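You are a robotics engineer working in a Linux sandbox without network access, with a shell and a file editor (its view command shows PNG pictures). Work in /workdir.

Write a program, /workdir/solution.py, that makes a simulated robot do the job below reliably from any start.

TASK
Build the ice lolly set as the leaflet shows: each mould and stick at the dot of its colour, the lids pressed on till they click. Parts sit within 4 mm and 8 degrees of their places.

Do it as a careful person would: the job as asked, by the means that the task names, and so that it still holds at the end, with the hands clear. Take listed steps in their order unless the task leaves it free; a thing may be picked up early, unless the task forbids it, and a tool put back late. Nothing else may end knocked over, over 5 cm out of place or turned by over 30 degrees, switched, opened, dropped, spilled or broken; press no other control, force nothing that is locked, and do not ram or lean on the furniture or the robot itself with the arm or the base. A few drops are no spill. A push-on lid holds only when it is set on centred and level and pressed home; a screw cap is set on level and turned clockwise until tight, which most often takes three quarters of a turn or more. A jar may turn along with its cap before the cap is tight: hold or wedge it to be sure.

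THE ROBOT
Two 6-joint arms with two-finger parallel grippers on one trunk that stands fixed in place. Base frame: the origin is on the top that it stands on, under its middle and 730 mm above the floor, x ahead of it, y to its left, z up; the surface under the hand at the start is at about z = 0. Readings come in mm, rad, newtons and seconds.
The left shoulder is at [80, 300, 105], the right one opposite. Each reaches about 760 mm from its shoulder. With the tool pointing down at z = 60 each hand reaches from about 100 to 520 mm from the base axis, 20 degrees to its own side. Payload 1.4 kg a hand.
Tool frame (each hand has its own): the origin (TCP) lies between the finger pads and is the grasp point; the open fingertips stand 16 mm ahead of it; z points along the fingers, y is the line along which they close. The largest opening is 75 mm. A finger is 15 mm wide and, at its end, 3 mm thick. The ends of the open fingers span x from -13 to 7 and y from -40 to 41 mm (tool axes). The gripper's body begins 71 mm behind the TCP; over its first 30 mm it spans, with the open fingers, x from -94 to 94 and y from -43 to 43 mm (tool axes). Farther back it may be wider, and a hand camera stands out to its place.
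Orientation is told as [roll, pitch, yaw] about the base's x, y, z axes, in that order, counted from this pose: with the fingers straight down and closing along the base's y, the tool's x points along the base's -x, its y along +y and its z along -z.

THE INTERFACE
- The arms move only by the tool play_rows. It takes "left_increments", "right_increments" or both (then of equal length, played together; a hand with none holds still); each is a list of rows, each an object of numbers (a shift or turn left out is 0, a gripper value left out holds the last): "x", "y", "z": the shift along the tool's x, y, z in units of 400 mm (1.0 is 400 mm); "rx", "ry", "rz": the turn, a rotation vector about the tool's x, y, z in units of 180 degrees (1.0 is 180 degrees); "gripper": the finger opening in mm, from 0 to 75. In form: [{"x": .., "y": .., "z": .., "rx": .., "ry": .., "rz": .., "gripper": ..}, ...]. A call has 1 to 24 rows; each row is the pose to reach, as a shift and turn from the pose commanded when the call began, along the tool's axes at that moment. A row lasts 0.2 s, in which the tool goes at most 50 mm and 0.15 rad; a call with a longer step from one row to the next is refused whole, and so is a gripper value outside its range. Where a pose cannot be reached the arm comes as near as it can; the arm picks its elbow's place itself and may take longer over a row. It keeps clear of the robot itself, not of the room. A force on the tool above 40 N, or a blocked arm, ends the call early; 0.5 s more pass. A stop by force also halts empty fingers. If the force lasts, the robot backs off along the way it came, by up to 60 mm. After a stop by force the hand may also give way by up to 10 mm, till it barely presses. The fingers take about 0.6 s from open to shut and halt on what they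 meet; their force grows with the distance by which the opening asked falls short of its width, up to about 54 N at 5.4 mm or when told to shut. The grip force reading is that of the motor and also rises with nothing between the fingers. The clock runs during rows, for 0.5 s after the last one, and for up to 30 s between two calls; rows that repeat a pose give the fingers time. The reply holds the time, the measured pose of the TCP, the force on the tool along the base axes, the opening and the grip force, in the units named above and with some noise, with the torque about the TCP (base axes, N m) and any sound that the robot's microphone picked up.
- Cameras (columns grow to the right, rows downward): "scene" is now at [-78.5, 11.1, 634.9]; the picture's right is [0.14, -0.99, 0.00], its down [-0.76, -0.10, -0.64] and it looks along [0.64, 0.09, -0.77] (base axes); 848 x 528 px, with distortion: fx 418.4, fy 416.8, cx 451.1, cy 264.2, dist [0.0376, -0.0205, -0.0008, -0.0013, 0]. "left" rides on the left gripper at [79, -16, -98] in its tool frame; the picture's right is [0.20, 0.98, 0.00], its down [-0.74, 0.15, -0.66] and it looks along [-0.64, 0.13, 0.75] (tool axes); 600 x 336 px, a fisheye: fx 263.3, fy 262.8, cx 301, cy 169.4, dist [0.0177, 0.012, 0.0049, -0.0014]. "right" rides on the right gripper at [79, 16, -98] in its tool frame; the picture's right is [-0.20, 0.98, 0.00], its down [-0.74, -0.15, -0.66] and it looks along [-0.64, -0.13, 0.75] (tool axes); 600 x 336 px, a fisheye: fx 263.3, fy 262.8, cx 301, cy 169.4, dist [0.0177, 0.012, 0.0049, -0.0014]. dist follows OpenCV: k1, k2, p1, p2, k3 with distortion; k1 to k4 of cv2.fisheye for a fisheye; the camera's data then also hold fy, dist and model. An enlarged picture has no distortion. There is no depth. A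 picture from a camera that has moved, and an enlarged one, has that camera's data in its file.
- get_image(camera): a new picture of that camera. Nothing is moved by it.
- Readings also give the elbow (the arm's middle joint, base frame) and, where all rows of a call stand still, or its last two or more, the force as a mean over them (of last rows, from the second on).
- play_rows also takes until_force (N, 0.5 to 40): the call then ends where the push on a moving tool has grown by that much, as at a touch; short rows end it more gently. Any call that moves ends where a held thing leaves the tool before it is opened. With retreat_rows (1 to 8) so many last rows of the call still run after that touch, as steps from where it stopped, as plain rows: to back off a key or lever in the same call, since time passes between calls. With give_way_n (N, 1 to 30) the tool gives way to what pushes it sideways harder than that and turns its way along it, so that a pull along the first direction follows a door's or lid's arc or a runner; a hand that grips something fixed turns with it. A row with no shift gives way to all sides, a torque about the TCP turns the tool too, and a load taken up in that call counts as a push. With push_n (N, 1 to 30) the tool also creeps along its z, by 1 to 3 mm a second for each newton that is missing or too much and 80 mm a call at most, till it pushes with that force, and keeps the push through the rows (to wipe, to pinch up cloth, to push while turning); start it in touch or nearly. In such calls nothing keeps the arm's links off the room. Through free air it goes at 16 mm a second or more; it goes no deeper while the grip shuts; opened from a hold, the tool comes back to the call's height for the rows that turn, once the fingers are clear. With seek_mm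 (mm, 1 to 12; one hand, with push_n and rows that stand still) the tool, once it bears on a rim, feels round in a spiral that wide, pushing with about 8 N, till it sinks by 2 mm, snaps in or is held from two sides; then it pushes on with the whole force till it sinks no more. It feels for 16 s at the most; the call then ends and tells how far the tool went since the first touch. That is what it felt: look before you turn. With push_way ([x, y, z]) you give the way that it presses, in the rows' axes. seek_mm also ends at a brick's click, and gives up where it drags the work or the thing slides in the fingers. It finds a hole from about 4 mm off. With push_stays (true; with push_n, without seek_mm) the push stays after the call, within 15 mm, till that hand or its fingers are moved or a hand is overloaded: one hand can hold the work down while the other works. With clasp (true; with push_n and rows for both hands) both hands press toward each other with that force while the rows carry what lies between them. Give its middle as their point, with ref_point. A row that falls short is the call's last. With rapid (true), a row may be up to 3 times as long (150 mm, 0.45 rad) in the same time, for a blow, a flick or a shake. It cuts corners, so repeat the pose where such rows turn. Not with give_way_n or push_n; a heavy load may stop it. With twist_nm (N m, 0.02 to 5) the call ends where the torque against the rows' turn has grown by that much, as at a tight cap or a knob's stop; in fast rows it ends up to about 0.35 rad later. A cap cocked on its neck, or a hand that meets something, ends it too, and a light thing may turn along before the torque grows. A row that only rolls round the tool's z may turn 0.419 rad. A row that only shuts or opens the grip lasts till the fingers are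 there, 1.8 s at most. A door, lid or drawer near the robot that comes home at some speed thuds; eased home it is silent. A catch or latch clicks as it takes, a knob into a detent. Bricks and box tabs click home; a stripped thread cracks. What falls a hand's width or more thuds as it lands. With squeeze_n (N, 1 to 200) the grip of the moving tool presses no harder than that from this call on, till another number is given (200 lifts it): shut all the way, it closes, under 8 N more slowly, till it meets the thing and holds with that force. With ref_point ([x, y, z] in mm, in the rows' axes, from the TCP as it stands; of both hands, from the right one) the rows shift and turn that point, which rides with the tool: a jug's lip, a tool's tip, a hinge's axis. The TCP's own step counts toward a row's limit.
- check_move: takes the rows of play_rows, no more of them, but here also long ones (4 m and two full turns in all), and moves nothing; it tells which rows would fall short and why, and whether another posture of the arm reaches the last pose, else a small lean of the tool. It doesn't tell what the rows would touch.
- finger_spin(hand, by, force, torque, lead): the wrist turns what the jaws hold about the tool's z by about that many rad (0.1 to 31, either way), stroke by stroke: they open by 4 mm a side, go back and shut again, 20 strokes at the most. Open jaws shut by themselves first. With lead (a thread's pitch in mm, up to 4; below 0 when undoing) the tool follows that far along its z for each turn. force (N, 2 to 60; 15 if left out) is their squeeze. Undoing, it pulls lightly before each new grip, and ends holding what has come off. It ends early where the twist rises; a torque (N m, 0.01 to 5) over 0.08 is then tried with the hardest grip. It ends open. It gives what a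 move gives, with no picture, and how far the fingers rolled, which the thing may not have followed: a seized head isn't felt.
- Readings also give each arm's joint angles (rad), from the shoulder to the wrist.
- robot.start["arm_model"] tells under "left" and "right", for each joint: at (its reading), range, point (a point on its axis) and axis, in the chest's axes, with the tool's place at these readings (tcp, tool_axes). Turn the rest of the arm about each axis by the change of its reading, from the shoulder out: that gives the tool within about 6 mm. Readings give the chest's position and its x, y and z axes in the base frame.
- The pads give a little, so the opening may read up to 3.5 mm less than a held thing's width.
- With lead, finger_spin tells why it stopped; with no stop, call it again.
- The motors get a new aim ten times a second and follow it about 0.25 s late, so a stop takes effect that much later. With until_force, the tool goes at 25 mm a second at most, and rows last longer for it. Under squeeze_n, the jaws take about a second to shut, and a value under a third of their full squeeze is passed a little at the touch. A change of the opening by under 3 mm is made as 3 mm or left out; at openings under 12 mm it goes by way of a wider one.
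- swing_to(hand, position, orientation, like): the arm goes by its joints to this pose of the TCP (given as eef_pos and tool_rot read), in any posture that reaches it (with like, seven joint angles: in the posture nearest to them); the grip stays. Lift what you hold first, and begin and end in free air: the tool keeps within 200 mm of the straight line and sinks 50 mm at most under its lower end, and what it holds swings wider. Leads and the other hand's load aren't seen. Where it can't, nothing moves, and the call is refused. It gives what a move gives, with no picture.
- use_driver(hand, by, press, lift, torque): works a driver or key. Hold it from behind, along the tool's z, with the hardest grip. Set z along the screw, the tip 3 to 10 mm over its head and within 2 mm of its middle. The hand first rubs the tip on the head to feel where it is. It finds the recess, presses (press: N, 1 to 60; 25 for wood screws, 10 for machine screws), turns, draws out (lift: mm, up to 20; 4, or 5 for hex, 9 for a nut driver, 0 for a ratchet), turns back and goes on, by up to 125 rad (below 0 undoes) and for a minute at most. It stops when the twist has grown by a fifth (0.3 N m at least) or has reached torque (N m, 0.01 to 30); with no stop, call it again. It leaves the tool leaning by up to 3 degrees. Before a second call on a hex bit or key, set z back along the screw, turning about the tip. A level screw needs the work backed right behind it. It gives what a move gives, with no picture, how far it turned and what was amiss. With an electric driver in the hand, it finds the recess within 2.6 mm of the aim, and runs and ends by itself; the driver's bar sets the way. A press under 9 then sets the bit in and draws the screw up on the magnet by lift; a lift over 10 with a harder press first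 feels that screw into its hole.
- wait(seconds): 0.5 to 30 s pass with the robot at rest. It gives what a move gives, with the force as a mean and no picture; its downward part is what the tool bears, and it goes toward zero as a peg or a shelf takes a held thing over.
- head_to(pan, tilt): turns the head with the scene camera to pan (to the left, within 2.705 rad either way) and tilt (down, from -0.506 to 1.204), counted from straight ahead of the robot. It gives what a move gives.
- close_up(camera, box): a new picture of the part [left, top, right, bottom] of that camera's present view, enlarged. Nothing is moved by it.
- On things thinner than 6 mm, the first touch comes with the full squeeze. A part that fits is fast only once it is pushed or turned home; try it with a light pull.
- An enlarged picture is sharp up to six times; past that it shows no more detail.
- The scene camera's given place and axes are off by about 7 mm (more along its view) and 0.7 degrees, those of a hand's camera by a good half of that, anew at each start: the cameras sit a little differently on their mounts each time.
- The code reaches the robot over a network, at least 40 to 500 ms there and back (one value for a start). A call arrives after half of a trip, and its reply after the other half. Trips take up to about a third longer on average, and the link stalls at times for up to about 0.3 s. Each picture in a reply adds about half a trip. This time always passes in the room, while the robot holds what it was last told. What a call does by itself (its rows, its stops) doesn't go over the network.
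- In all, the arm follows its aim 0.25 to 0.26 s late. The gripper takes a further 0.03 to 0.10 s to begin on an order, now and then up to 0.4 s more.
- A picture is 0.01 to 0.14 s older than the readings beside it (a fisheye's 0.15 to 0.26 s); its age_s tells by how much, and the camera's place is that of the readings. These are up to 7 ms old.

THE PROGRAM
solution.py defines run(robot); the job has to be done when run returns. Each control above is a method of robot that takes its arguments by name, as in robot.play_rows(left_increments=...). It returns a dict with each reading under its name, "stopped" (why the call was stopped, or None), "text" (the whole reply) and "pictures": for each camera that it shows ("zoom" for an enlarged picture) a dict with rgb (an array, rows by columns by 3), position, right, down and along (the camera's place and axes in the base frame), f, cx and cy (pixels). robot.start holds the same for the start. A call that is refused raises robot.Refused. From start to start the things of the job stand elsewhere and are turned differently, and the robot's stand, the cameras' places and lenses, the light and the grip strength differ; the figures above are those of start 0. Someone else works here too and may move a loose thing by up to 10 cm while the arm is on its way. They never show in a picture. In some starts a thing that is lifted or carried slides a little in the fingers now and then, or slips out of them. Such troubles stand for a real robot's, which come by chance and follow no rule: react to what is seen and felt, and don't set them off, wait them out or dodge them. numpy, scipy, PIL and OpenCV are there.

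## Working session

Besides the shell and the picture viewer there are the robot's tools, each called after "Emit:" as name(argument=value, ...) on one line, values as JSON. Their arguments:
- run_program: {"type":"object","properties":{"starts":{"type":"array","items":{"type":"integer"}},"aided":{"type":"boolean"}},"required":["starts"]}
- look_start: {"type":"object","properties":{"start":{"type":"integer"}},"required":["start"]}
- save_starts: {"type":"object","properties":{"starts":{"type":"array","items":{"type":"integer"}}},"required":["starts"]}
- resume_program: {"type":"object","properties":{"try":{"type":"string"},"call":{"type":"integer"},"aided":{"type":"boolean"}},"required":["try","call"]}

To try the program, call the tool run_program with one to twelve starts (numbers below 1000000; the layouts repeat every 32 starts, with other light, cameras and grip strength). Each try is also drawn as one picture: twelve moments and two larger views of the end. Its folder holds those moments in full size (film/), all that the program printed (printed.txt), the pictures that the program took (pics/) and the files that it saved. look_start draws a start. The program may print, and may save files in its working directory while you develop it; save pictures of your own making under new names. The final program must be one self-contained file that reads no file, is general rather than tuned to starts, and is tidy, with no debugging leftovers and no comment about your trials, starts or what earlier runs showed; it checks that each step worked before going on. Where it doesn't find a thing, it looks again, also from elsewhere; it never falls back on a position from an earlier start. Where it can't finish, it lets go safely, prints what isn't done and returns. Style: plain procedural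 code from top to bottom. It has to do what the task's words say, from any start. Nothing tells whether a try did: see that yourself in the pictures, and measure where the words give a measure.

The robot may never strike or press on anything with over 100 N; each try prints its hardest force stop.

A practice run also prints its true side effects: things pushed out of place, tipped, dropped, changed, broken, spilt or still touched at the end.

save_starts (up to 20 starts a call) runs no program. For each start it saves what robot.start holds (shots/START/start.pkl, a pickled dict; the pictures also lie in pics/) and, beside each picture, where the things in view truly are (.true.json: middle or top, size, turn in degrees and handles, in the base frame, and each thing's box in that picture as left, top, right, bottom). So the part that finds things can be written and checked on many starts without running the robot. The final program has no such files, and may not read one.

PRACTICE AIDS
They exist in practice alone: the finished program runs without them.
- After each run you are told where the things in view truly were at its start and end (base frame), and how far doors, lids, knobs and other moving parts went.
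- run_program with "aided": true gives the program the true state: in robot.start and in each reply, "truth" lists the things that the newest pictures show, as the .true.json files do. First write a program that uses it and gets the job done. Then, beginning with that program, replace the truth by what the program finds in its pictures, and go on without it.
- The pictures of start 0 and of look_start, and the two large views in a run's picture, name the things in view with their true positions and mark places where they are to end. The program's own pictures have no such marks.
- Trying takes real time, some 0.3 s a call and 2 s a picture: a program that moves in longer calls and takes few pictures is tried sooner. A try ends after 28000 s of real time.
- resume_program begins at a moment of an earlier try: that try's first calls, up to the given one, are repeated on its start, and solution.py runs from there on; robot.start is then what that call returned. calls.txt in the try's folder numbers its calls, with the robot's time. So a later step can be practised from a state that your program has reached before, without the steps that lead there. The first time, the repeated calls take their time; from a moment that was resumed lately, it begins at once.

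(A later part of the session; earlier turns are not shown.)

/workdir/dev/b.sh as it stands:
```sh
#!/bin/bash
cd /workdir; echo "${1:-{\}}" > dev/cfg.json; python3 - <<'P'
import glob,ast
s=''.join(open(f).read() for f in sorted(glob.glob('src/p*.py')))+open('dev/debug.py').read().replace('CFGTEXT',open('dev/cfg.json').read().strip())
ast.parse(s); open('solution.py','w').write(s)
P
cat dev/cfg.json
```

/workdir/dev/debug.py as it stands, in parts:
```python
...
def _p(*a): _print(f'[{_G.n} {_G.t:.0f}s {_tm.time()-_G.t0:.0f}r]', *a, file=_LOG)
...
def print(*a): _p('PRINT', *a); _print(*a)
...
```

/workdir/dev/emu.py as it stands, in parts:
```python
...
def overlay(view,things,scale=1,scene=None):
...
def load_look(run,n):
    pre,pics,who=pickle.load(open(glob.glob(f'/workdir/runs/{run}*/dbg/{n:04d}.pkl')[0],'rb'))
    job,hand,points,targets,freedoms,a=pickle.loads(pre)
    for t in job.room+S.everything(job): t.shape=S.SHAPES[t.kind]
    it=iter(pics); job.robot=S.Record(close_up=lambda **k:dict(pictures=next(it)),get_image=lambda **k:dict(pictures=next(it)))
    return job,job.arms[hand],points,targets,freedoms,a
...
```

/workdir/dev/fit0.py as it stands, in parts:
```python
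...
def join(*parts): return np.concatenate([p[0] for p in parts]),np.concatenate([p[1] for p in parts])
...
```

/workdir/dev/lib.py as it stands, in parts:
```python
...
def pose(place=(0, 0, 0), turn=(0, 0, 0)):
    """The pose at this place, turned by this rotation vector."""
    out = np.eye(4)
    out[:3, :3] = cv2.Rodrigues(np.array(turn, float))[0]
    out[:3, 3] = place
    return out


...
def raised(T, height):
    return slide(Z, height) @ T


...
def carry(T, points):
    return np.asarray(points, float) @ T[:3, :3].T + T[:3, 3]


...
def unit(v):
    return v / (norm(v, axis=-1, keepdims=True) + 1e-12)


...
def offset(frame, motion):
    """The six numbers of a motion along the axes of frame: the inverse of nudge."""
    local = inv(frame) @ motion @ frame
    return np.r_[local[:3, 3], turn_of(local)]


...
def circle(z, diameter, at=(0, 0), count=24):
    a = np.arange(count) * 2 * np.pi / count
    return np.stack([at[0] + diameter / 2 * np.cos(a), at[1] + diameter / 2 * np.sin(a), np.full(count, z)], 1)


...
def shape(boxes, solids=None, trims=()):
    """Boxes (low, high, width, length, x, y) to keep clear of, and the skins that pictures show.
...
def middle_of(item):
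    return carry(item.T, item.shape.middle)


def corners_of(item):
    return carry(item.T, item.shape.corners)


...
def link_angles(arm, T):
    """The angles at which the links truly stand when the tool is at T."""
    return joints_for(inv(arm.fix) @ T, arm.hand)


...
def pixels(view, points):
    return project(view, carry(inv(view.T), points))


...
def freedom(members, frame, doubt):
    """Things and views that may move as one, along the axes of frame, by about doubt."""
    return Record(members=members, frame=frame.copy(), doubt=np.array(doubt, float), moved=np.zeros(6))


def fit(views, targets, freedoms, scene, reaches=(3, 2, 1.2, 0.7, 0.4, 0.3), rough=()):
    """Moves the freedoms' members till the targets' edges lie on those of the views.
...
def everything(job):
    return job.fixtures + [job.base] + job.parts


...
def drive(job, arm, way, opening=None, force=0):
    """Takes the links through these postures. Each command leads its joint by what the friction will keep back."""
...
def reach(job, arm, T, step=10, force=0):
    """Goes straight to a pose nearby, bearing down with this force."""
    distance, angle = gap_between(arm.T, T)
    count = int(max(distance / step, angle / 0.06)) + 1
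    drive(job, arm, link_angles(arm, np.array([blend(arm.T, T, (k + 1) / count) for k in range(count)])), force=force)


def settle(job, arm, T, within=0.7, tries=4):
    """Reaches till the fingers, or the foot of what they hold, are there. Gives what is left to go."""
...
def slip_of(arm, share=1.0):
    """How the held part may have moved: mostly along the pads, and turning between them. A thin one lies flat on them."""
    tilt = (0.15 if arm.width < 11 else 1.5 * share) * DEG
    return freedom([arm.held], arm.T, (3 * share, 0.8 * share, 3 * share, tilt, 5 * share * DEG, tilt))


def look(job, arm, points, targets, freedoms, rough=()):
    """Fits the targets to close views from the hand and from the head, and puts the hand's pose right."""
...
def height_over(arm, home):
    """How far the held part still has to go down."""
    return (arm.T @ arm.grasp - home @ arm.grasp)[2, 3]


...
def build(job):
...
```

```bash
cd /workdir; grep -E "at |press|PLACED|FAILED|snap|PRINT" runs/057_start141/log.txt | cut -c1-200
```

```text
[465 487s 263r]       at before [-0.1 -0.2  7.2] F [ 2.2 -1.1 -0.6]
[466 489s 264r]       at down [0.6 0.4 5.5] F [ 4.1 -2.9  4.5]
[467 490s 265r]       at r2.5 [ 1.3  2.2 -1. ] [1.5 1.3 5.6] F [-3.5  2.2 -1.2]
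[468 491s 266r]       at r2.5 [-2.2  1.2 -1. ] [2.2 1.6 1.5] F [ 3.9 -1.7  1.8]
[469 492s 267r]       at back [2.3 1.6 0.8] F [0.5 0.7 1.3]
[471 494s 270r]     press 8 moved [ 0.3 -0.4  0.3] high 1.1 clicks 2
[471 494s 270r]       at pressed [2.9 1.8 1.1] F [ 1.2 -0.7  0.7]
[472 498s 273r]    TEXT ['heard: snap']
[473 499s 275r]     press 22 moved [ 0.   0.1 -1.9] high -0.8 clicks 3
[473 499s 275r]       at pressed [ 2.8  1.9 -0.8] F [-1.2  1.7  1.8]
[477 502s 278r] PLACED white lid [417.7  26.3  89.2] yaw -77.4 tilt 0.1 m 0.97/300 off [-0.9 -0.1  0.7]
[501 524s 301r]       at before [-0.1  0.2  7.1] F [-2.2  0.1  0.5]
[502 525s 302r]       at down [0.4 0.5 1.3] F [ 4.6 -2.7  2.1]
[504 528s 304r]     press 8 moved [ 0.1 -0.1 -0.7] high 0.7 clicks 3
[504 528s 304r]       at pressed [0.5 0.6 0.7] F [ 2.3 -2.6  2.7]
[505 531s 307r]    TEXT ['heard: snap']
[506 532s 308r]     press 22 moved [ 0.4 -0.2 -1.3] high -0.6 clicks 4
[506 532s 308r]       at pressed [ 0.9  0.9 -0.6] F [-0.5  1.2  1.7]
[510 535s 311r] PLACED white lid [408.4  64.5  88.6] yaw -77.5 tilt 0.1 m 0.92/302 off [-0.3 -0.7  0.1]
[536 564s 336r]       at before [ 0.  -0.5  7.2] F [-1.5  1.  -1.5]
[537 565s 337r]       at down [1.1 0.8 3.6] F [ 3.5 -1.6  6.3]
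[538 566s 338r]       at r2.5 [ 1.3  2.2 -1. ] [2.1 1.8 4. ] F [-3.2  1.3  0.9]
[539 568s 340r]       at r2.5 [-2.2  1.2 -1. ] [0.1 2.6 4.1] F [ 2.1 -1.2  3. ]
[540 569s 341r]       at r2.5 [-1.3 -2.2 -1. ] [1.2 1.4 4.1] F [ 3.4 -0.4  2.9]
[541 570s 342r]       at r2.5 [ 2.2 -1.3 -1. ] [2.6 1.3 3.9] F [-2.5  2.4  0.5]
[542 571s 343r]       at back [2.  1.6 3.7] F [ 0.9 -0.1  5.9]
[543 572s 344r]       at r4 [ 2.   3.5 -1. ] [2.3 2.7 3.8] F [-2.8  0.2  2.9]
[544 573s 345r]       at r4 [-3.5  2.  -1. ] [-0.4  2.6  4.1] F [ 1.8 -3.1  3.7]
[545 574s 346r]       at r4 [-2.  -3.5 -1. ] [1.2 1.7 3.8] F [ 5.  -1.   5.8]
[546 576s 347r]       at r4 [ 3.5 -2.  -1. ] [3.7 1.  3.9] F [-2.2  2.   2.5]
[547 577s 348r]       at back [2.7 1.6 3.3] F [-3.1  0.7  4.7]
[548 578s 349r]       at r5.5 [ 2.8  4.8 -1. ] [2.8 2.7 3.7] F [-3.3  1.   4.5]
[549 579s 351r]       at r5.5 [-4.8  2.7 -1. ] [-0.2  3.4  4.2] F [ 3.7 -2.7  3.9]
[550 580s 352r]       at r5.5 [-2.8 -4.8 -1. ] [0.9 1.5 3.9] F [ 4.3 -0.8  4.9]
[551 581s 353r]       at r5.5 [ 4.8 -2.8 -1. ] [3.6 1.  3.7] F [-3.5  2.8  2.4]
[552 582s 354r]       at back [2.1 1.7 3.2] F [ 2.  -0.8  7.5]
[554 584s 356r]     press 8 moved [0.3 0.  0.5] high 3.8 clicks 4
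[554 584s 356r]       at pressed [2.1 2.1 3.8] F [-3.1  1.4  0.6]
[570 596s 367r]       at before [-0.2 -0.4  6.6] F [ 1.7 -0.2 -0.5]
[571 597s 368r]       at down [-0.2 -0.3  1.6] F [ 2.  -1.9  3.4]
[573 600s 370r]     press 8 moved [-0.8 -0.2 -0.1] high 1.5 clicks 4
[573 600s 370r]       at pressed [-0.1 -1.1  1.5] F [-2.2  1.6 -0.4]
[574 602s 373r]    TEXT ['heard: snap']
[575 604s 374r]     press 22 moved [ 0.6  0.6 -1.3] high 0.2 clicks 5
[575 604s 374r]       at pressed [-0.6 -0.4  0.2] F [ 1.9 -0.2  4. ]
[579 606s 377r] PLACED white lid [400.3 103.4  88. ] yaw -77.2 tilt 0.0 m 0.96/306 off [-0.   0.1 -0.5]
[579 606s 377r] PRINT seated 13 calls 579 real 377
```

```bash
cd /workdir; cat > dev/exp_rub.py <<'P'
def insert(job, arm, sight, goal, depth):
    def where():
        return carry(inv(job.base.T), (arm.T @ arm.grasp)[:3, 3]) - carry(inv(job.base.T), (home @ arm.grasp)[:3, 3])
    def shifted(T, p): return job.base.T @ pose(p) @ inv(job.base.T) @ T
    for a in range(8):
      for name, rings in (('A', [(2.5, 3)]), ('B', [(1, 2.5), (1, 4.5)]), ('C', [(3.5, 2), (3, 3.5)])):
        home = sight(job, arm, goal, afresh=True)
        settle(job, arm, raised(home, depth + 5), 1.2, 3)
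        home = sight(job, arm, goal, afresh=False)
        err = 2.6 * np.array([np.cos(a * np.pi / 4), np.sin(a * np.pi / 4), 0])
        H = shifted(home, err)
        settle(job, arm, raised(H, depth + 2), 0.6, 5)
        out = [where()]
        reach(job, arm, raised(H, 0.5), 3); out.append(where())
        if height_over(arm, home) > 3.2:
            drive(job, arm, link_angles(arm, np.array([shifted(H, p) for z, r in rings for p in circle(z, 2 * r, count=12)]))); out.append(where())
            reach(job, arm, raised(H, -1), 3); out.append(where())
        _p('RUB', a, name, 'direct' if len(out) == 2 else 'FOUND' if out[-1][2] < 3.2 else 'miss', *out)
        reach(job, arm, raised(home, depth + 20), 7)
    raise SystemError
def experiment(job):
    build(job)
P
dev/b.sh '{"resume":"/workdir/runs/056_start141/job_439.pkl","exp":"/workdir/dev/exp_rub.py","until":"stick"}'
```

```text
{"resume":"/workdir/runs/056_start141/job_439.pkl","exp":"/workdir/dev/exp_rub.py","until":"stick"}
```

Emit:
resume_program(try="056_start141", call=439)

```text
start 141: the program ran to its end; ended at 809 s after 346 calls; force stops 0; side effects: lm lid1 is still touched; picture: runs/058_start141/film.png
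truly, at the start (base frame, mm): lolly stand base middle [413.0, 6.0, 13.0], turned -77.0 degrees; end frame middle [416.0, -339.0, 43.0], turned 2.0 degrees; end frame middle [481.0, -336.0, 43.0], turned 2.0 degrees; mould deck middle [382.0, -244.0, 24.0], turned 2.0 degrees; lolly mould middle [390.0, 368.0, 47.0], turned 0.0 degrees; lolly stick middle [443.0, 294.0, 58.0], turned 0.0 degrees; lolly mould middle [566.0, 314.0, 38.0], turned 103.0 degrees; lolly stick middle [337.0, 294.0, 58.0], turned 0.0 degrees; lolly mould middle [341.0, 418.0, 38.0], turned -179.0 degrees; lolly stick middle [499.0, 294.0, 58.0], turned 0.0 degrees; lolly mould middle [476.0, 450.0, 38.0], turned -137.0 degrees; lolly stick middle [391.0, 294.0, 58.0], turned 0.0 degrees; lolly mould middle [282.0, 368.0, 47.0], turned 0.0 degrees; lolly stick middle [283.0, 294.0, 58.0], turned 0.0 degrees; lolly filler middle [601.0, -276.0, 32.0], turned -118.0 degrees; drip lid middle [336.0, 216.0, 17.0], turned 0.0 degrees
truly, at the end (base frame, mm): lolly stand base middle [413.0, 6.0, 13.0], turned -77.0 degrees; end frame middle [384.0, 135.0, 46.0], turned 103.0 degrees; end frame middle [442.0, -123.0, 46.0], turned 103.0 degrees; mould deck middle [413.0, 5.0, 65.0], turned -77.0 degrees; lolly mould middle [390.0, 103.0, 50.0], turned -77.0 degrees; lolly stick middle [443.0, 294.0, 58.0], turned 0.0 degrees; lolly mould middle [399.0, 64.0, 50.0], turned 103.0 degrees; lolly stick middle [337.0, 294.0, 58.0], turned 0.0 degrees; lolly mould middle [409.0, 24.0, 50.0], turned 103.0 degrees; lolly stick middle [499.0, 294.0, 58.0], turned 0.0 degrees; lolly mould middle [417.0, -14.0, 50.0], turned 103.0 degrees; lolly mould middle [426.0, -53.0, 50.0], turned -77.0 degrees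; lolly stick middle [283.0, 294.0, 58.0], turned 0.0 degrees; lolly filler middle [601.0, -276.0, 32.0], turned -118.0 degrees; drip lid middle [417.0, -14.0, 89.0], turned -78.0 degrees; drip lid middle [406.0, 26.0, 113.0], turned -77.0 degrees
seated 10 calls 785 real 353
```

```bash
cd /workdir; grep -E "RUB|PLACED|FAILED|snap|PRINT" runs/058_start141/log.txt | cut -c1-200
```

```text
[465 488s 19r] RUB 0 A direct [ 2.8 -0.2  7.6] [2.9 0.5 1. ]
[480 504s 29r] RUB 0 B FOUND [2.1 0.2 7. ] [ 1.6 -0.3  3.4] [ 4.9 -0.9  1. ] [ 4.2 -0.3  0.3]
[492 513s 36r] RUB 0 C direct [ 2.3 -0.2  8.3] [2.7 0.2 0.7]
[505 523s 43r] RUB 1 A direct [1.7 0.6 9. ] [1.4 0.7 1.4]
[513 529s 49r] RUB 1 B direct [2.  1.8 8.8] [3.5 2.2 0.2]
[525 544s 67r] RUB 1 C FOUND [1.5 2.1 7. ] [1.6 2.2 6.5] [4.  2.6 3.2] [3.8 2.8 1.6]
[541 558s 82r] RUB 2 A miss [-0.2  2.   7.7] [-0.6  2.4  4.3] [1.5 4.4 4.1] [1.2 4.2 4.1]
[554 568s 93r] RUB 2 B direct [0.3 3.  7.5] [0.3 3.  3. ]
[570 585s 110r] RUB 2 C FOUND [0.5 2.1 7.6] [0.5 2.4 4.7] [1.3 3.4 3.4] [0.2 2.5 1.3]
[583 597s 123r] RUB 3 A miss [-1.3  1.6  8. ] [-1.6  1.3  3.8] [-1.7  1.3  4.3] [-1.1  1.8  3.4]
[596 612s 139r] RUB 3 B FOUND [-2.1  1.8  7.3] [-2.4  1.5  4.6] [2.7 1.4 2.7] [0.6 0.9 0.9]
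[609 626s 156r] RUB 3 C miss [-2.   1.6  7.1] [-1.5  0.8  4.4] [-0.3  0.4  4.6] [-0.6  0.7  3.7]
[621 638s 168r] RUB 4 A miss [-2.7 -0.2  7.4] [-2.5 -0.1  5. ] [-1.6  0.5  4.6] [-1.7  0.4  4.2]
[634 652s 185r] RUB 4 B miss [-2.3 -0.4  7.8] [-1.9 -0.1  5.2] [0.4 0.7 5.5] [-0.4  1.9  5.2]
[650 669s 203r] RUB 4 C miss [-1.6 -0.1  7.8] [-1.7 -0.2  5.2] [0.5 0.5 5.4] [-1.   0.8  5.3]
[666 684s 218r] RUB 5 A miss [-1.7 -0.4  7.7] [-0.3 -1.2  4.7] [ 0.6 -1.4  5.1] [ 0.3 -1.4  4.3]
[682 701s 236r] RUB 5 B miss [-1.5 -2.5  7.2] [-0.3 -1.7  4.9] [0.7 0.5 4.5] [1.  0.2 4.8]
[696 716s 253r] RUB 5 C miss [-2.1 -2.3  7.3] [-1.5 -2.3  6.6] [ 1.  -1.1  6.3] [ 0.6 -0.8  6.1]
[711 730s 267r] RUB 6 A miss [-0.8 -1.8  5.4] [-0.4 -2.1  4.3] [-0.3 -1.6  3.9] [ 0.6 -2.   3.9]
[727 747s 286r] RUB 6 B FOUND [-0.3 -2.4  6.8] [ 0.3 -1.8  5. ] [ 3.9 -1.5  2. ] [ 2.3 -0.5  1.1]
[741 762s 302r] RUB 6 C miss [ 0.3 -2.1  8.2] [-0.1 -2.5  4.5] [ 2.2 -3.7  4.1] [ 2.4 -3.7  3.7]
[757 777s 319r] RUB 7 A FOUND [ 3.1 -0.9 10.5] [ 2.5 -1.7  4.7] [ 3.8 -1.5  2. ] [ 3.6 -0.8  0.7]
[772 794s 336r] RUB 7 B miss [ 1.2 -2.2  7.2] [ 2.1 -1.4  4.1] [ 5.4 -2.4  4.6] [ 4.9 -2.2  4.3]
[784 808s 352r] RUB 7 C FOUND [ 2.2 -2.   8.2] [ 2.6 -2.5  4.9] [ 3.9 -1.   2. ] [ 4.  -0.9  1.1]
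[785 809s 353r] FAILED white lid [416.9  23.2 113. ] yaw -77.3 tilt 0.3 m 0.81/169 off [ 1.8 -1.5 24.5]
[785 809s 353r] PRINT seated 10 calls 785 real 353
```

```bash
cd /workdir; cat dev/f3.py; cat dev/emu.py; python3 dev/f3.py 056_start141 440 600
```

```text
from emu import *
f=open(glob.glob(f'/workdir/runs/{sys.argv[1]}*/looks.pkl')[0],'rb')
while True:
    try: n,who,hand,kind,q,trail,fix0,fix,T,g=pickle.load(f)
    except EOFError: break
    if int(sys.argv[2])<=n<=int(sys.argv[3]):
        o=S.offset(S.pose(T[:3,3]),fix@np.linalg.inv(fix0)); o[3:]=np.degrees(o[3:]); print(n,who,hand,kind,o,np.round(np.degrees(trail)*100))
import pickle,numpy as np,cv2,sys,time,os,json
os.system('cat /workdir/src/p*.py > /workdir/dev/lib.py') if not os.environ.get('NOBUILD') else 0
import lib as S, mont
np.set_printoptions(precision=1,suppress=True,linewidth=170)
class Emu:
    def __init__(s,run):
        s.L=pickle.load(open(run+'/log.pkl','rb')); s.start=s.L[0]['start']; s.wide=s.L[1]['pic']; s.tiles=[l['pic'] for l in s.L[4:]]; s.n=0
    def get_image(s,camera): return dict(pictures={camera:s.wide})
    def close_up(s,camera,box):
        s.n+=1; v=S.Record(lens=s.wide,T=np.eye(4)); r=S.sight_line(v,np.array([box[:2],box[2:]],float)); r=r[:,:2]/r[:,2:]
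        f=min(848/(r[1,0]-r[0,0]),527/(r[1,1]-r[0,1])); c=np.array([424,263.5])-f*r.mean(0)
        u,w=np.meshgrid(np.arange(848.),np.arange(527.)); P=np.stack([(u-c[0])/f,(w-c[1])/f,u*0+1],-1)
        uv=S.project(v,P).astype(np.float32); out=ref=cv2.remap(s.wide['rgb'],uv[...,0],uv[...,1],cv2.INTER_CUBIC); best=np.zeros(u.shape)
        for t in s.tiles:
            uv=S.project(S.Record(lens=t),P).astype(np.float32); m=np.minimum(np.minimum(uv[...,0],846-uv[...,0]),np.minimum(uv[...,1],525-uv[...,1]))
            if (m>best).any():
                im=cv2.remap(t['rgb'],uv[...,0],uv[...,1],cv2.INTER_CUBIC); g=ref[m>0].mean()/im[m>0].mean()
                out=np.where((m>best)[...,None],np.clip(im*g,0,255),out); best=np.maximum(m,best)
        return dict(pictures=dict(zoom=dict({k:s.wide[k] for k in('position','right','down','along')},rgb=out.astype(np.uint8),f=f,cx=c[0],cy=c[1])))
def newjob(e):
    job=S.Record(robot=e,arms={h:S.new_arm(e.start,h) for h in S.SIDE},white={},lenses={},scene_mount=np.eye(4),parts=[],fixtures=[],room=[S.thing('table',T=np.eye(4)),S.thing('trunk',T=np.eye(4))])
    for h,a in job.arms.items(): S.note_tool(a,S.read_tool(e.L[1]['r'],h))
    return job
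def overlay(view,things,scale=1,scene=None):
    im=cv2.resize((255*np.clip(view.image/np.percentile(view.image,99.5),0,1)**.75).astype(np.uint8)[...,::-1],None,fx=scale,fy=scale,interpolation=cv2.INTER_CUBIC)
    for t in things:
        if len(t.shape.edges): P=S.edge_points(view,t,[x for x in scene or things if x.kind not in('wall','table','trunk')],3).uv
        else:
            for o in S.outlines(view,t) if t.kind not in('wall','table','trunk') else []: cv2.polylines(im,[np.int32(o*scale)],True,(255,255,0),1)
            P=S.pixels(view,S.carry(t.T,np.outer(np.arange(-600,600,10),S.Y))) if t.kind=='wall' else []
        for u,v in P: cv2.circle(im,(int(((u+.5)*scale-.5)*16),int(((v+.5)*scale-.5)*16)),10,(0,0,255),-1,cv2.LINE_AA,4)
    return im
def tilt(t): return np.degrees(np.arccos(np.clip(t.T[2,2],-1,1)))
def say(t): return f"{t.colour} {t.kind} {S.middle_of(t)} yaw {np.degrees(S.heading(t.T[:3,1]))-90:.0f} tilt {tilt(t):.0f} m {getattr(t,'match',0):.2f} seen {getattr(t,'seen',0):.0f}"
import glob
def load_look(run,n):
    pre,pics,who=pickle.load(open(glob.glob(f'/workdir/runs/{run}*/dbg/{n:04d}.pkl')[0],'rb'))
    job,hand,points,targets,freedoms,a=pickle.loads(pre)
    for t in job.room+S.everything(job): t.shape=S.SHAPES[t.kind]
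    it=iter(pics); job.robot=S.Record(close_up=lambda **k:dict(pictures=next(it)),get_image=lambda **k:dict(pictures=next(it)))
    return job,job.arms[hand],points,targets,freedoms,a
def read_pic(f):
    p=json.load(open(f[:-3]+'json')); p={k:(np.array(v) if isinstance(v,list) else v) for k,v in p.items()}; p['rgb']=cv2.imread(f)[...,::-1].copy(); return p
def load_job(run,n):
    job=pickle.load(open(glob.glob(f'/workdir/runs/{run}*/job_{n}.pkl')[0],'rb'))
    for t in job.room+S.everything(job): t.shape=S.SHAPES[t.kind]
    return job
def why_not(job,item,hand,skew=S.UPRIGHT,top=12):
    arm=job.arms[hand]; g=S.grips_of(item.kind); tools=item.T@g.tools@skew
    ang=S.link_angles(arm,tools); room=S.joint_room(ang-arm.zero); rows=[]
    ok=np.flatnonzero((room>0.04)&(tools[:,2,2]<=0))
    obs=S.obstacles(job,item)
    for k in ok:
        parts=S.arm_parts(arm,arm.fix@S.link_poses(ang[k],hand),g.widths[k]+S.SPARE)[:5]
        G=np.array([[S.clearance(S.balls_of(p),[o]) for o in obs]+[4*S.clearance(S.balls_of(p),[item])-2] for p in parts])
        i,j=np.unravel_index(G.argmin(),G.shape)
        rows.append((G.min(),f"{parts[i].kind} vs {(obs+[item])[j].colour} {(obs+[item])[j].kind}",g.widths[k],g.tools[k][:3,3],np.round(tools[k][:3,2],2),np.round(ang[k],2),G.min(1)))
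    rows.sort(key=lambda r:-r[0])
    print(len(ok),'reachable')
    for r in rows[:top]: print(f'{r[0]:.1f}',*r[1:])
def pic_index(run):
    calls=[int(l.split()[0]) for l in open(f'/workdir/runs/{run}/calls.txt') if l[0].isdigit() and l.split()[3] in('close_up','get_image')]
    pics=sorted((f for f in glob.glob(f'/workdir/runs/{run}/pics/*.png') if '/000_' not in f),key=lambda f:int(f.split('/')[-1].split('_')[0]))
    assert len(calls)==len(pics),(len(calls),len(pics))
    return dict(zip(calls,pics))
def call_pics(run):
    d=glob.glob(f'/workdir/runs/{run}*')[0]
    calls=[int(l.split()[0]) for l in open(d+'/calls.txt') if l.split()[-1] in('get_image','close_up')]
    fs=sorted([f for f in glob.glob(d+'/pics/*.png') if not os.path.basename(f).startswith('000')],key=lambda f:int(os.path.basename(f).split('_')[0]))
    assert len(fs)==len(calls),(len(fs),len(calls))
    return dict(zip(calls,fs))
445 come_to left lid [ 2.2 -1.7 -1.2 -0.  -0.1  0. ] [14.  3. -2. -2. -8. -5.]
454 see_held left lid [ 0.7 -0.2  0.7 -0.  -0.1  0.1] [-10.   3.   2.  -4.  -1.   1.]
459 aim left lid [-0.4 -0.8 -0.7 -0.3 -0.2  0.1] [ 7.  3. -2.  4.  8.  3.]
464 aim left lid [-0.3 -0.2 -0.6  0.2  0.1 -0.1] [ 4.  3. -2.  4. -2.  2.]
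468 aim left lid [-1.2 -0.7 -0.1  0.1 -0.  -0.2] [-14.   3.  -2.   4.   6.   5.]
481 aim left lid [ 1.2  0.8  0.2 -0.2 -0.1  0.2] [11.  3. -2.  4.  5.  3.]
488 aim left lid [-1.1 -0.9 -0.4  0.3  0.2 -0.2] [-14.   3.  -2.   4.   8.   0.]
501 aim left lid [ 1.1  1.1  0.6 -0.2 -0.1  0.2] [ 6.  3. -2.  4.  8.  5.]
505 aim left lid [-0.1  0.3 -0.3  0.2  0.2 -0. ] [ 2.  3. -2.  4.  5.  5.]
519 see_held left lid [ 0.1  0.7  0.1  0.  -0.  -0. ] [ 9.  3. -2.  4.  5. -5.]
524 aim left lid [-0.6 -0.6 -1.  -0.2 -0.2  0.1] [ 7.  3. -2.  4. -3.  1.]
530 aim left lid [-0.3 -0.5 -0.4  0.1  0.1 -0.1] [-5.  3. -2.  4.  7.  5.]
543 aim left lid [-0.5  0.5 -0.1 -0.2 -0.1  0.1] [ 7.  3. -2.  4. -3. -3.]
547 aim left lid [ 0.7 -0.4 -0.2  0.3  0.1 -0.1] [11.  3. -2.  4. -3.  4.]
560 aim left lid [-0.   0.3  1.1 -0.3 -0.1  0.1] [ 2.  3. -2.  4.  0.  2.]
567 aim left lid [-0.1 -0.  -0.6  0.1  0.1 -0.1] [ 6.  3. -2.  4.  8. -1.]
576 see_held left lid [ 0.2  0.7  0.2  0.  -0.  -0. ] [ 3.  3. -2.  4.  1. -0.]
581 aim left lid [-0.4 -0.6 -0.8 -0.2 -0.2  0.2] [ 5.  3. -2.  4. -2. -2.]
587 aim left lid [-0.3 -0.  -0.5  0.2  0.  -0.1] [-1.  3. -2.  4.  5. -2.]
594 aim left lid [-0.1 -0.2 -0.1 -0.2 -0.   0. ] [-2.  3. -2.  4.  8. -1.]
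```

```bash
cd /workdir; cat > dev/g3.py <<'P'
from emu import *
run,n=sys.argv[1],int(sys.argv[2])
job,arm,points,targets,freedoms,a=load_look(run,n)
views=S.look(job,arm,points,targets,freedoms,*a)
item=arm.held; v=views[0]
B=job.base.T; L=lambda p:S.carry(np.linalg.inv(B),p)
print('cam',L(v.T[:3,3]),'lid',L(S.middle_of(item)),'grasp',arm.grasp[:3,3],[ (t.kind,round(t.match,2),L(S.middle_of(t))) for t in targets])
ray=S.unit(S.middle_of(item)-v.T[:3,3]); T0=item.T; ims=[]
for d in (-6,-4,-3,-2,-1,0,1,2,4):
    item.T=S.pose(ray*d)@T0
    fr=S.pose(S.middle_of(item)); z=ray; x=S.unit(np.cross(z,S.Z)); fr[:3,:3]=np.c_[x,np.cross(z,x),z]
    f=S.freedom([item],fr,(2,2,0.001,0.05,0.05,0.05))
    S.fit([v],[item],[f],S.everything(job),(1.2,0.7,0.4,0.3))
    print(d,round(item.match,2),round(item.support),L(S.middle_of(item)),np.degrees(f.moved[3:]))
    if d in(-3,0):
        uv=S.pixels(v,S.corners_of(item)); lo=np.maximum(uv.min(0)-15,0).astype(int); hi=(uv.max(0)+15).astype(int)
        if not ims: box=lo,hi
        lo,hi=box; k=4; ims.append(overlay(v,[item],k,S.everything(job))[lo[1]*k:hi[1]*k,lo[0]*k:hi[0]*k])
cv2.imwrite('/workdir/tmp/a.png',np.vstack(ims))
P
python3 dev/g3.py 056_start141 501
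```

```text
cam [-136.5  -12.5  193.1] lid [-23.6   1.2 115.1] grasp [-0.5  2.  21.1] [('lid', np.float64(0.77), array([-23.6,   1.2, 115.1])), ('base', np.float64(0.4), array([-0., -0., 13.])), ('deck', np.float64(0.97), array([-0.6, -0.2, 64.9])), ('mould', np.float64(0.6), array([19.8,  0. , 49.5])), ('mould', np.float64(0.82), array([-20.1,   0.3,  49.6])), ('mould', np.float64(0.88), array([-60. ,  -0.6,  49.6])), ('lid', np.float64(0.99), array([19.5, -0.3, 88.5]))]
-6 0.58 47 [-28.6  -0.2 118.2] [-2.  -0.1  0.3]
-4 0.6 54 [-27.    0.5 117.2] [-1.4 -0.8  0.2]
-3 0.65 71 [-26.1   0.7 116.7] [-1.   0.1  0.2]
-2 0.76 109 [-25.3   0.9 116.2] [-0.5  0.3  0.2]
-1 0.8 127 [-24.4   1.2 115.7] [-0.2  1.2  0.2]
0 0.77 113 [-23.6   1.2 115.1] [0.1 0.8 0.1]
1 0.75 107 [-22.8   1.2 114.6] [0.2 0.3 0. ]
2 0.77 110 [-21.9   1.1 114. ] [0.4 0.8 0. ]
4 0.67 79 [-20.4   1.5 112.7] [ 3.4  0.2 -0.3]
```

View /workdir/tmp/a.png

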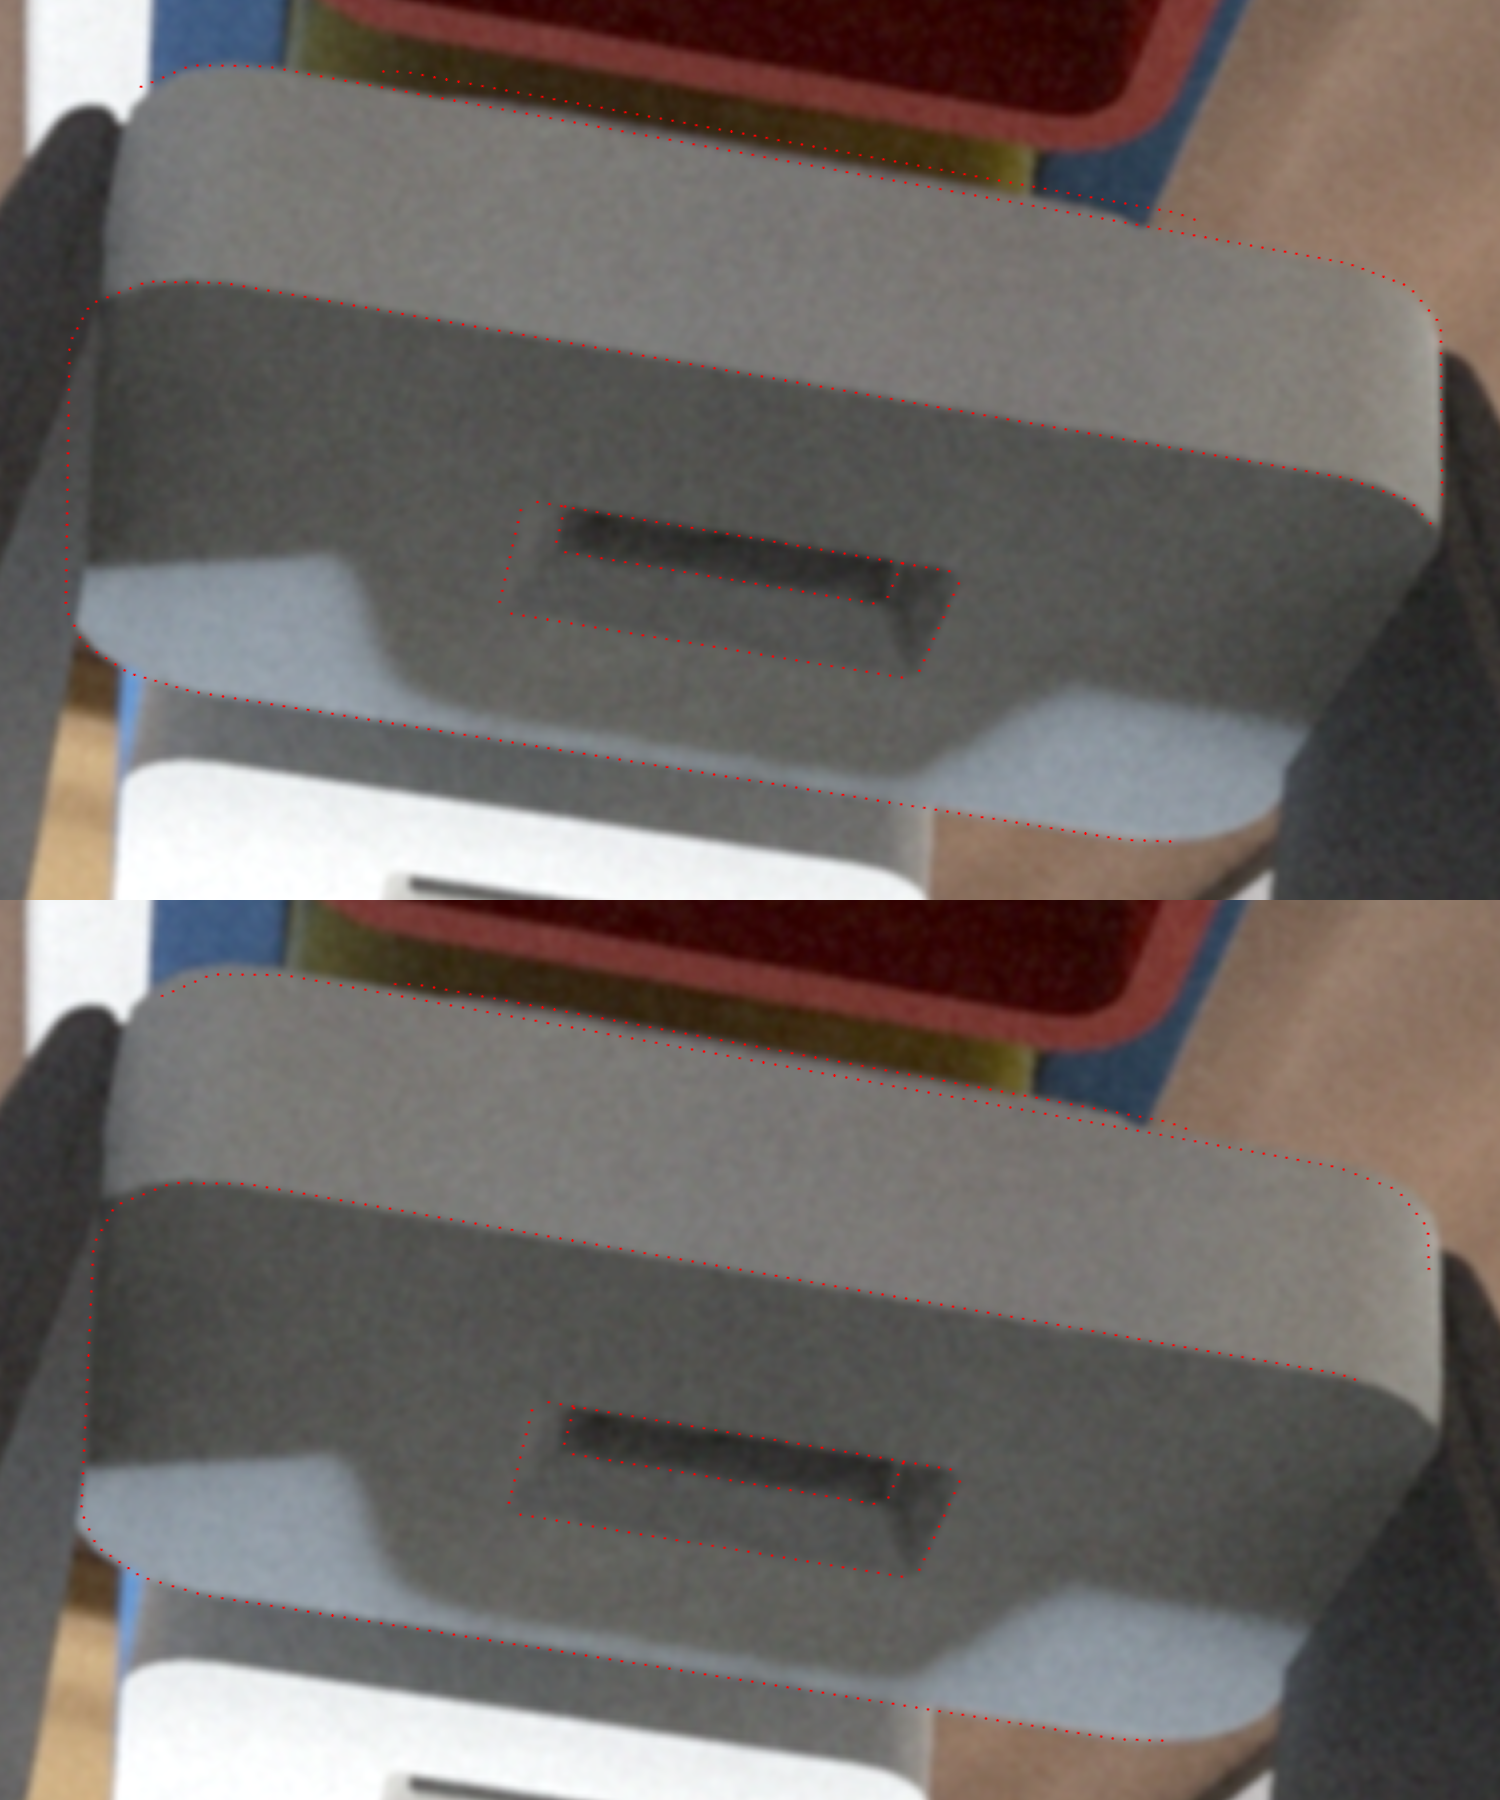

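```bash
cd /workdir; cat > dev/g4.py <<'P'
from emu import *
import re
old=S.edge_points; MODE=[0]; ARM=[None]
def ep(view,item,scene,spacing):
    f=old(view,item,scene,spacing); arm=ARM[0]
    if MODE[0] and item is arm.held:
        loc=S.carry(np.linalg.inv(item.T),f.points)-item.shape.middle
        k=np.abs(loc@arm.grasp[1,:3])<arm.width/2-MODE[0]
        for n,v in vars(f).items(): setattr(f,n,v[k])
    return f
S.edge_points=ep
for d in sorted(glob.glob(f'/workdir/runs/{sys.argv[1]}*')):
    run=d.split('/')[-1]; kind=None; first=None; L=open(d+'/log.txt').read().split('\n')
    for i,l in enumerate(L):
        if 'PLAN' in l: kind='white lid' in l; first=None
        m=re.search(r'\[(\d+) .*look aim',l)
        if m and kind: first=int(m.group(1))
        m=re.search(r'press 8 .* high (\S+)',l)
        if m and kind and first:
            nxt=[re.search(r'press 22 .* high (\S+)',x) for x in L[i+1:i+3]]; nxt=[x.group(1) for x in nxt if x]
            out=[]
            for MODE[0] in (0,0.8):
                job,arm,points,targets,freedoms,a=load_look(run,first); ARM[0]=arm; item=arm.held
                views=S.look(job,arm,points,targets,freedoms,*a); T0=item.T
                for _ in range(2): S.fit(views[:1],[item],[S.slip_of(arm,1)],S.everything(job),(1.2,0.7,0.4,0.3,0.3))
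                ray=S.unit(S.middle_of(item)-views[0].T[:3,3])
                out.append(((S.middle_of(item)-S.carry(T0,item.shape.middle))@ray,item.match,np.degrees(S.offset(arm.T,item.T@np.linalg.inv(T0))[4])))
            print(run[-3:],first,arm.hand[0],arm.width,'rayz %.2f'%ray[2],'high',m.group(1),nxt,' | '.join('%5.1f m%.2f t%4.1f'%o for o in out),flush=True); kind=False
P
python3 dev/g4.py 056 2>&1 | tee tmp/g4.txt
```

```text
139 395 l 48.0 rayz -0.48 high 0.8 ['-0.8']  -0.0 m0.87 t-0.1 |  -0.0 m0.91 t-0.1
139 433 r 48.0 rayz -0.65 high 1.6 ['0.3']  -0.1 m0.93 t 0.1 |  -0.1 m0.93 t 0.2
139 476 l 48.0 rayz -0.60 high 6.2 []  -0.4 m0.77 t-0.1 |  -0.1 m0.78 t-0.2
139 531 l 48.0 rayz -0.54 high 1.1 ['0.1']  -0.5 m0.84 t-0.1 |   0.2 m0.83 t-0.4
139 574 l 48.0 rayz -0.97 high 0.6 ['-1.4']  -0.3 m0.89 t 0.4 |  -0.3 m0.99 t 0.5
140 383 r 48.0 rayz -0.58 high 0.7 ['-0.5']  -0.5 m0.93 t-0.2 |  -0.6 m0.90 t-0.2
140 416 l 48.0 rayz -0.50 high 0.5 ['-0.5']  -0.2 m0.76 t-0.0 |   0.2 m0.76 t-0.2
140 452 l 48.0 rayz -0.61 high 0.6 ['-0.4']  -0.1 m0.85 t-0.2 |  -0.0 m0.87 t-0.2
140 487 l 48.0 rayz -0.60 high 1.4 ['-0.3']  -0.0 m0.88 t-0.2 |   0.1 m0.88 t-0.3
140 525 l 48.0 rayz -0.62 high 1.7 ['0.7']  -0.2 m0.87 t 0.0 |  -0.2 m0.87 t 0.0
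141 387 r 48.0 rayz -0.57 high 0.6 ['-0.6']   2.9 m0.82 t-0.7 |   2.9 m0.79 t-0.7
141 427 l 48.0 rayz -0.40 high 1.3 ['-1.0']   0.2 m0.87 t-0.3 |   0.1 m0.88 t-0.2
141 468 l 48.0 rayz -0.57 high 5.4 []   2.3 m0.72 t-0.4 |   2.2 m0.74 t-0.4
141 638 l 48.0 rayz -0.64 high 2.4 ['0.9']  -0.5 m0.81 t 0.3 |  -0.4 m0.85 t 0.2
141 684 l 48.0 rayz -0.69 high 1.9 ['0.9']  -0.5 m0.82 t 0.2 |  -0.6 m0.87 t 0.3
142 415 l 48.0 rayz -0.47 high -0.1 ['-1.0']  -0.5 m0.84 t 0.1 |  -0.0 m0.82 t-0.1
142 446 l 48.0 rayz -0.56 high -0.7 ['-2.5']   0.3 m0.53 t-0.3 |   0.4 m0.52 t-0.3
142 485 l 48.0 rayz -0.69 high 0.6 ['-0.6']  -0.7 m0.90 t 0.3 |  -0.4 m0.90 t 0.2
142 521 l 48.0 rayz -0.62 high 0.6 ['-0.7']  -0.2 m0.86 t 0.0 |  -0.2 m0.85 t 0.0
142 563 l 48.0 rayz -0.60 high 4.7 []  -0.6 m0.79 t 0.1 |  -0.2 m0.79 t 0.0
143 386 r 48.0 rayz -0.62 high 1.6 ['0.5']  -0.2 m0.84 t 0.1 |  -0.2 m0.84 t 0.1
143 426 l 48.0 rayz -0.58 high 0.1 ['-1.6']  -0.5 m0.78 t-0.6 |  -0.1 m0.78 t-0.9
143 466 l 48.0 rayz -0.61 high 0.1 ['-0.8']  -0.1 m0.81 t-0.1 |  -0.2 m0.84 t-0.0
143 499 l 48.0 rayz -0.64 high 0.7 ['-1.0']  -0.6 m0.79 t 0.2 |  -0.4 m0.78 t 0.2
143 535 l 28.0 rayz -0.44 high 1.3 ['-0.1']   0.1 m0.72 t 0.2 |  -0.1 m0.73 t 0.3
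144 427 l 48.0 rayz -0.67 high 1.0 ['0.1']  -0.4 m0.91 t 0.1 |  -0.3 m0.91 t 0.1
144 467 l 48.0 rayz -0.71 high 3.7 ['2.6']  -0.3 m0.81 t 0.2 |  -0.3 m0.81 t 0.3
144 509 l 48.0 rayz -0.69 high 0.8 ['-0.6']  -0.3 m0.90 t 0.0 |  -0.2 m0.90 t 0.0
144 549 l 48.0 rayz -0.64 high 1.6 ['-0.0']  -0.6 m0.83 t 0.1 |  -1.1 m0.84 t 0.6
144 582 l 48.0 rayz -0.95 high 1.4 ['-0.4']  -0.7 m0.80 t 0.9 |  -0.6 m0.82 t 0.8
145 399 r 48.0 rayz -0.61 high 1.2 ['-0.5']  -0.3 m0.94 t 0.0 |  -0.2 m0.93 t 0.0
145 433 l 48.0 rayz -0.52 high 1.1 ['-0.6']  -0.5 m0.72 t-0.1 |  -0.3 m0.72 t-0.1
145 465 l 48.0 rayz -0.65 high 1.7 ['0.5']  -0.7 m0.79 t 0.2 |  -0.6 m0.79 t 0.2
145 498 l 48.0 rayz -0.58 high 0.5 ['-1.0']   0.4 m0.64 t-0.2 |   0.3 m0.64 t-0.2
145 531 l 48.0 rayz -0.56 high 0.6 ['0.1']   0.7 m0.84 t-0.2 |   0.8 m0.85 t-0.3
146 380 l 48.0 rayz -0.40 high 1.5 ['0.1']  -0.2 m0.93 t-0.1 |   0.0 m0.91 t-0.1
146 440 l 48.0 rayz -0.45 high 1.4 ['-0.3']  -0.0 m0.92 t-0.1 |   0.2 m0.91 t-0.2
146 474 l 48.0 rayz -0.52 high 5.7 []   0.5 m0.78 t-0.4 |   0.4 m0.77 t-0.4
146 520 l 48.0 rayz -0.51 high 1.1 ['-0.3']  -0.8 m0.85 t 0.1 |  -0.5 m0.81 t 0.0
146 552 l 28.0 rayz -0.69 high 1.6 ['0.0']  -0.1 m0.92 t 0.1 |  -0.2 m0.98 t 0.1
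147 391 r 48.0 rayz -0.44 high 0.2 ['-1.4']   0.8 m0.82 t-0.3 |   0.9 m0.82 t-0.3
147 430 l 48.0 rayz -0.41 high 1.1 ['-1.0']   0.2 m0.75 t-0.2 |   0.3 m0.77 t-0.2
147 468 l 48.0 rayz -0.48 high 1.6 ['-0.1']  -0.2 m0.75 t-0.2 |   0.2 m0.74 t-0.3
147 505 l 48.0 rayz -0.63 high 1.3 ['-0.4']  -0.2 m0.87 t 0.0 |  -0.3 m0.86 t 0.1
147 541 l 48.0 rayz -0.59 high 1.2 ['-0.4']   0.8 m0.88 t-0.7 |   0.8 m0.88 t-0.8
148 391 l 48.0 rayz -0.95 high 0.4 ['-0.9']  -1.2 m0.99 t 1.3 |  -1.1 m1.00 t 1.2
148 427 l 48.0 rayz -0.95 high 4.8 []  -0.6 m0.91 t 0.9 |  -0.6 m1.00 t 0.9
148 520 l 48.0 rayz -0.86 high 3.9 ['3.4']  -0.0 m0.98 t 0.4 |  -0.1 m0.98 t 0.4
161 399 l 28.0 rayz -0.84 high 5.2 []   0.0 m0.92 t 0.0 |   0.0 m0.98 t 0.0
161 466 l 48.0 rayz -0.67 high 5.0 []  -0.2 m0.82 t-0.1 |  -0.1 m0.88 t-0.1
161 524 l 48.0 rayz -0.61 high 6.0 []  -0.3 m0.91 t-0.0 |  -0.3 m0.91 t-0.1
161 615 l 48.0 rayz -0.60 high -0.1 ['-1.0']   0.4 m0.87 t-0.5 |   0.4 m0.87 t-0.5
161 769 l 48.0 rayz -0.67 high 1.3 ['-0.1']  -0.3 m0.91 t 0.4 |  -0.1 m0.91 t 0.2
169 399 l 48.0 rayz -0.52 high 1.9 ['0.2']   0.9 m0.84 t-0.5 |   1.6 m0.87 t-0.8
169 443 l 48.0 rayz -0.61 high 0.9 ['-0.2']  -0.4 m0.83 t-0.0 |  -0.2 m0.84 t-0.1
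169 475 l 48.0 rayz -0.62 high 1.0 ['0.0']  -0.1 m0.84 t-0.0 |  -0.2 m0.86 t-0.0
169 507 l 28.0 rayz -0.72 high 1.9 ['0.3']   0.0 m0.91 t 0.4 |  -0.2 m0.98 t 0.5
169 559 l 48.0 rayz -0.62 high 1.1 ['-0.2']  -0.3 m0.85 t 0.1 |  -0.3 m0.88 t 0.1
```

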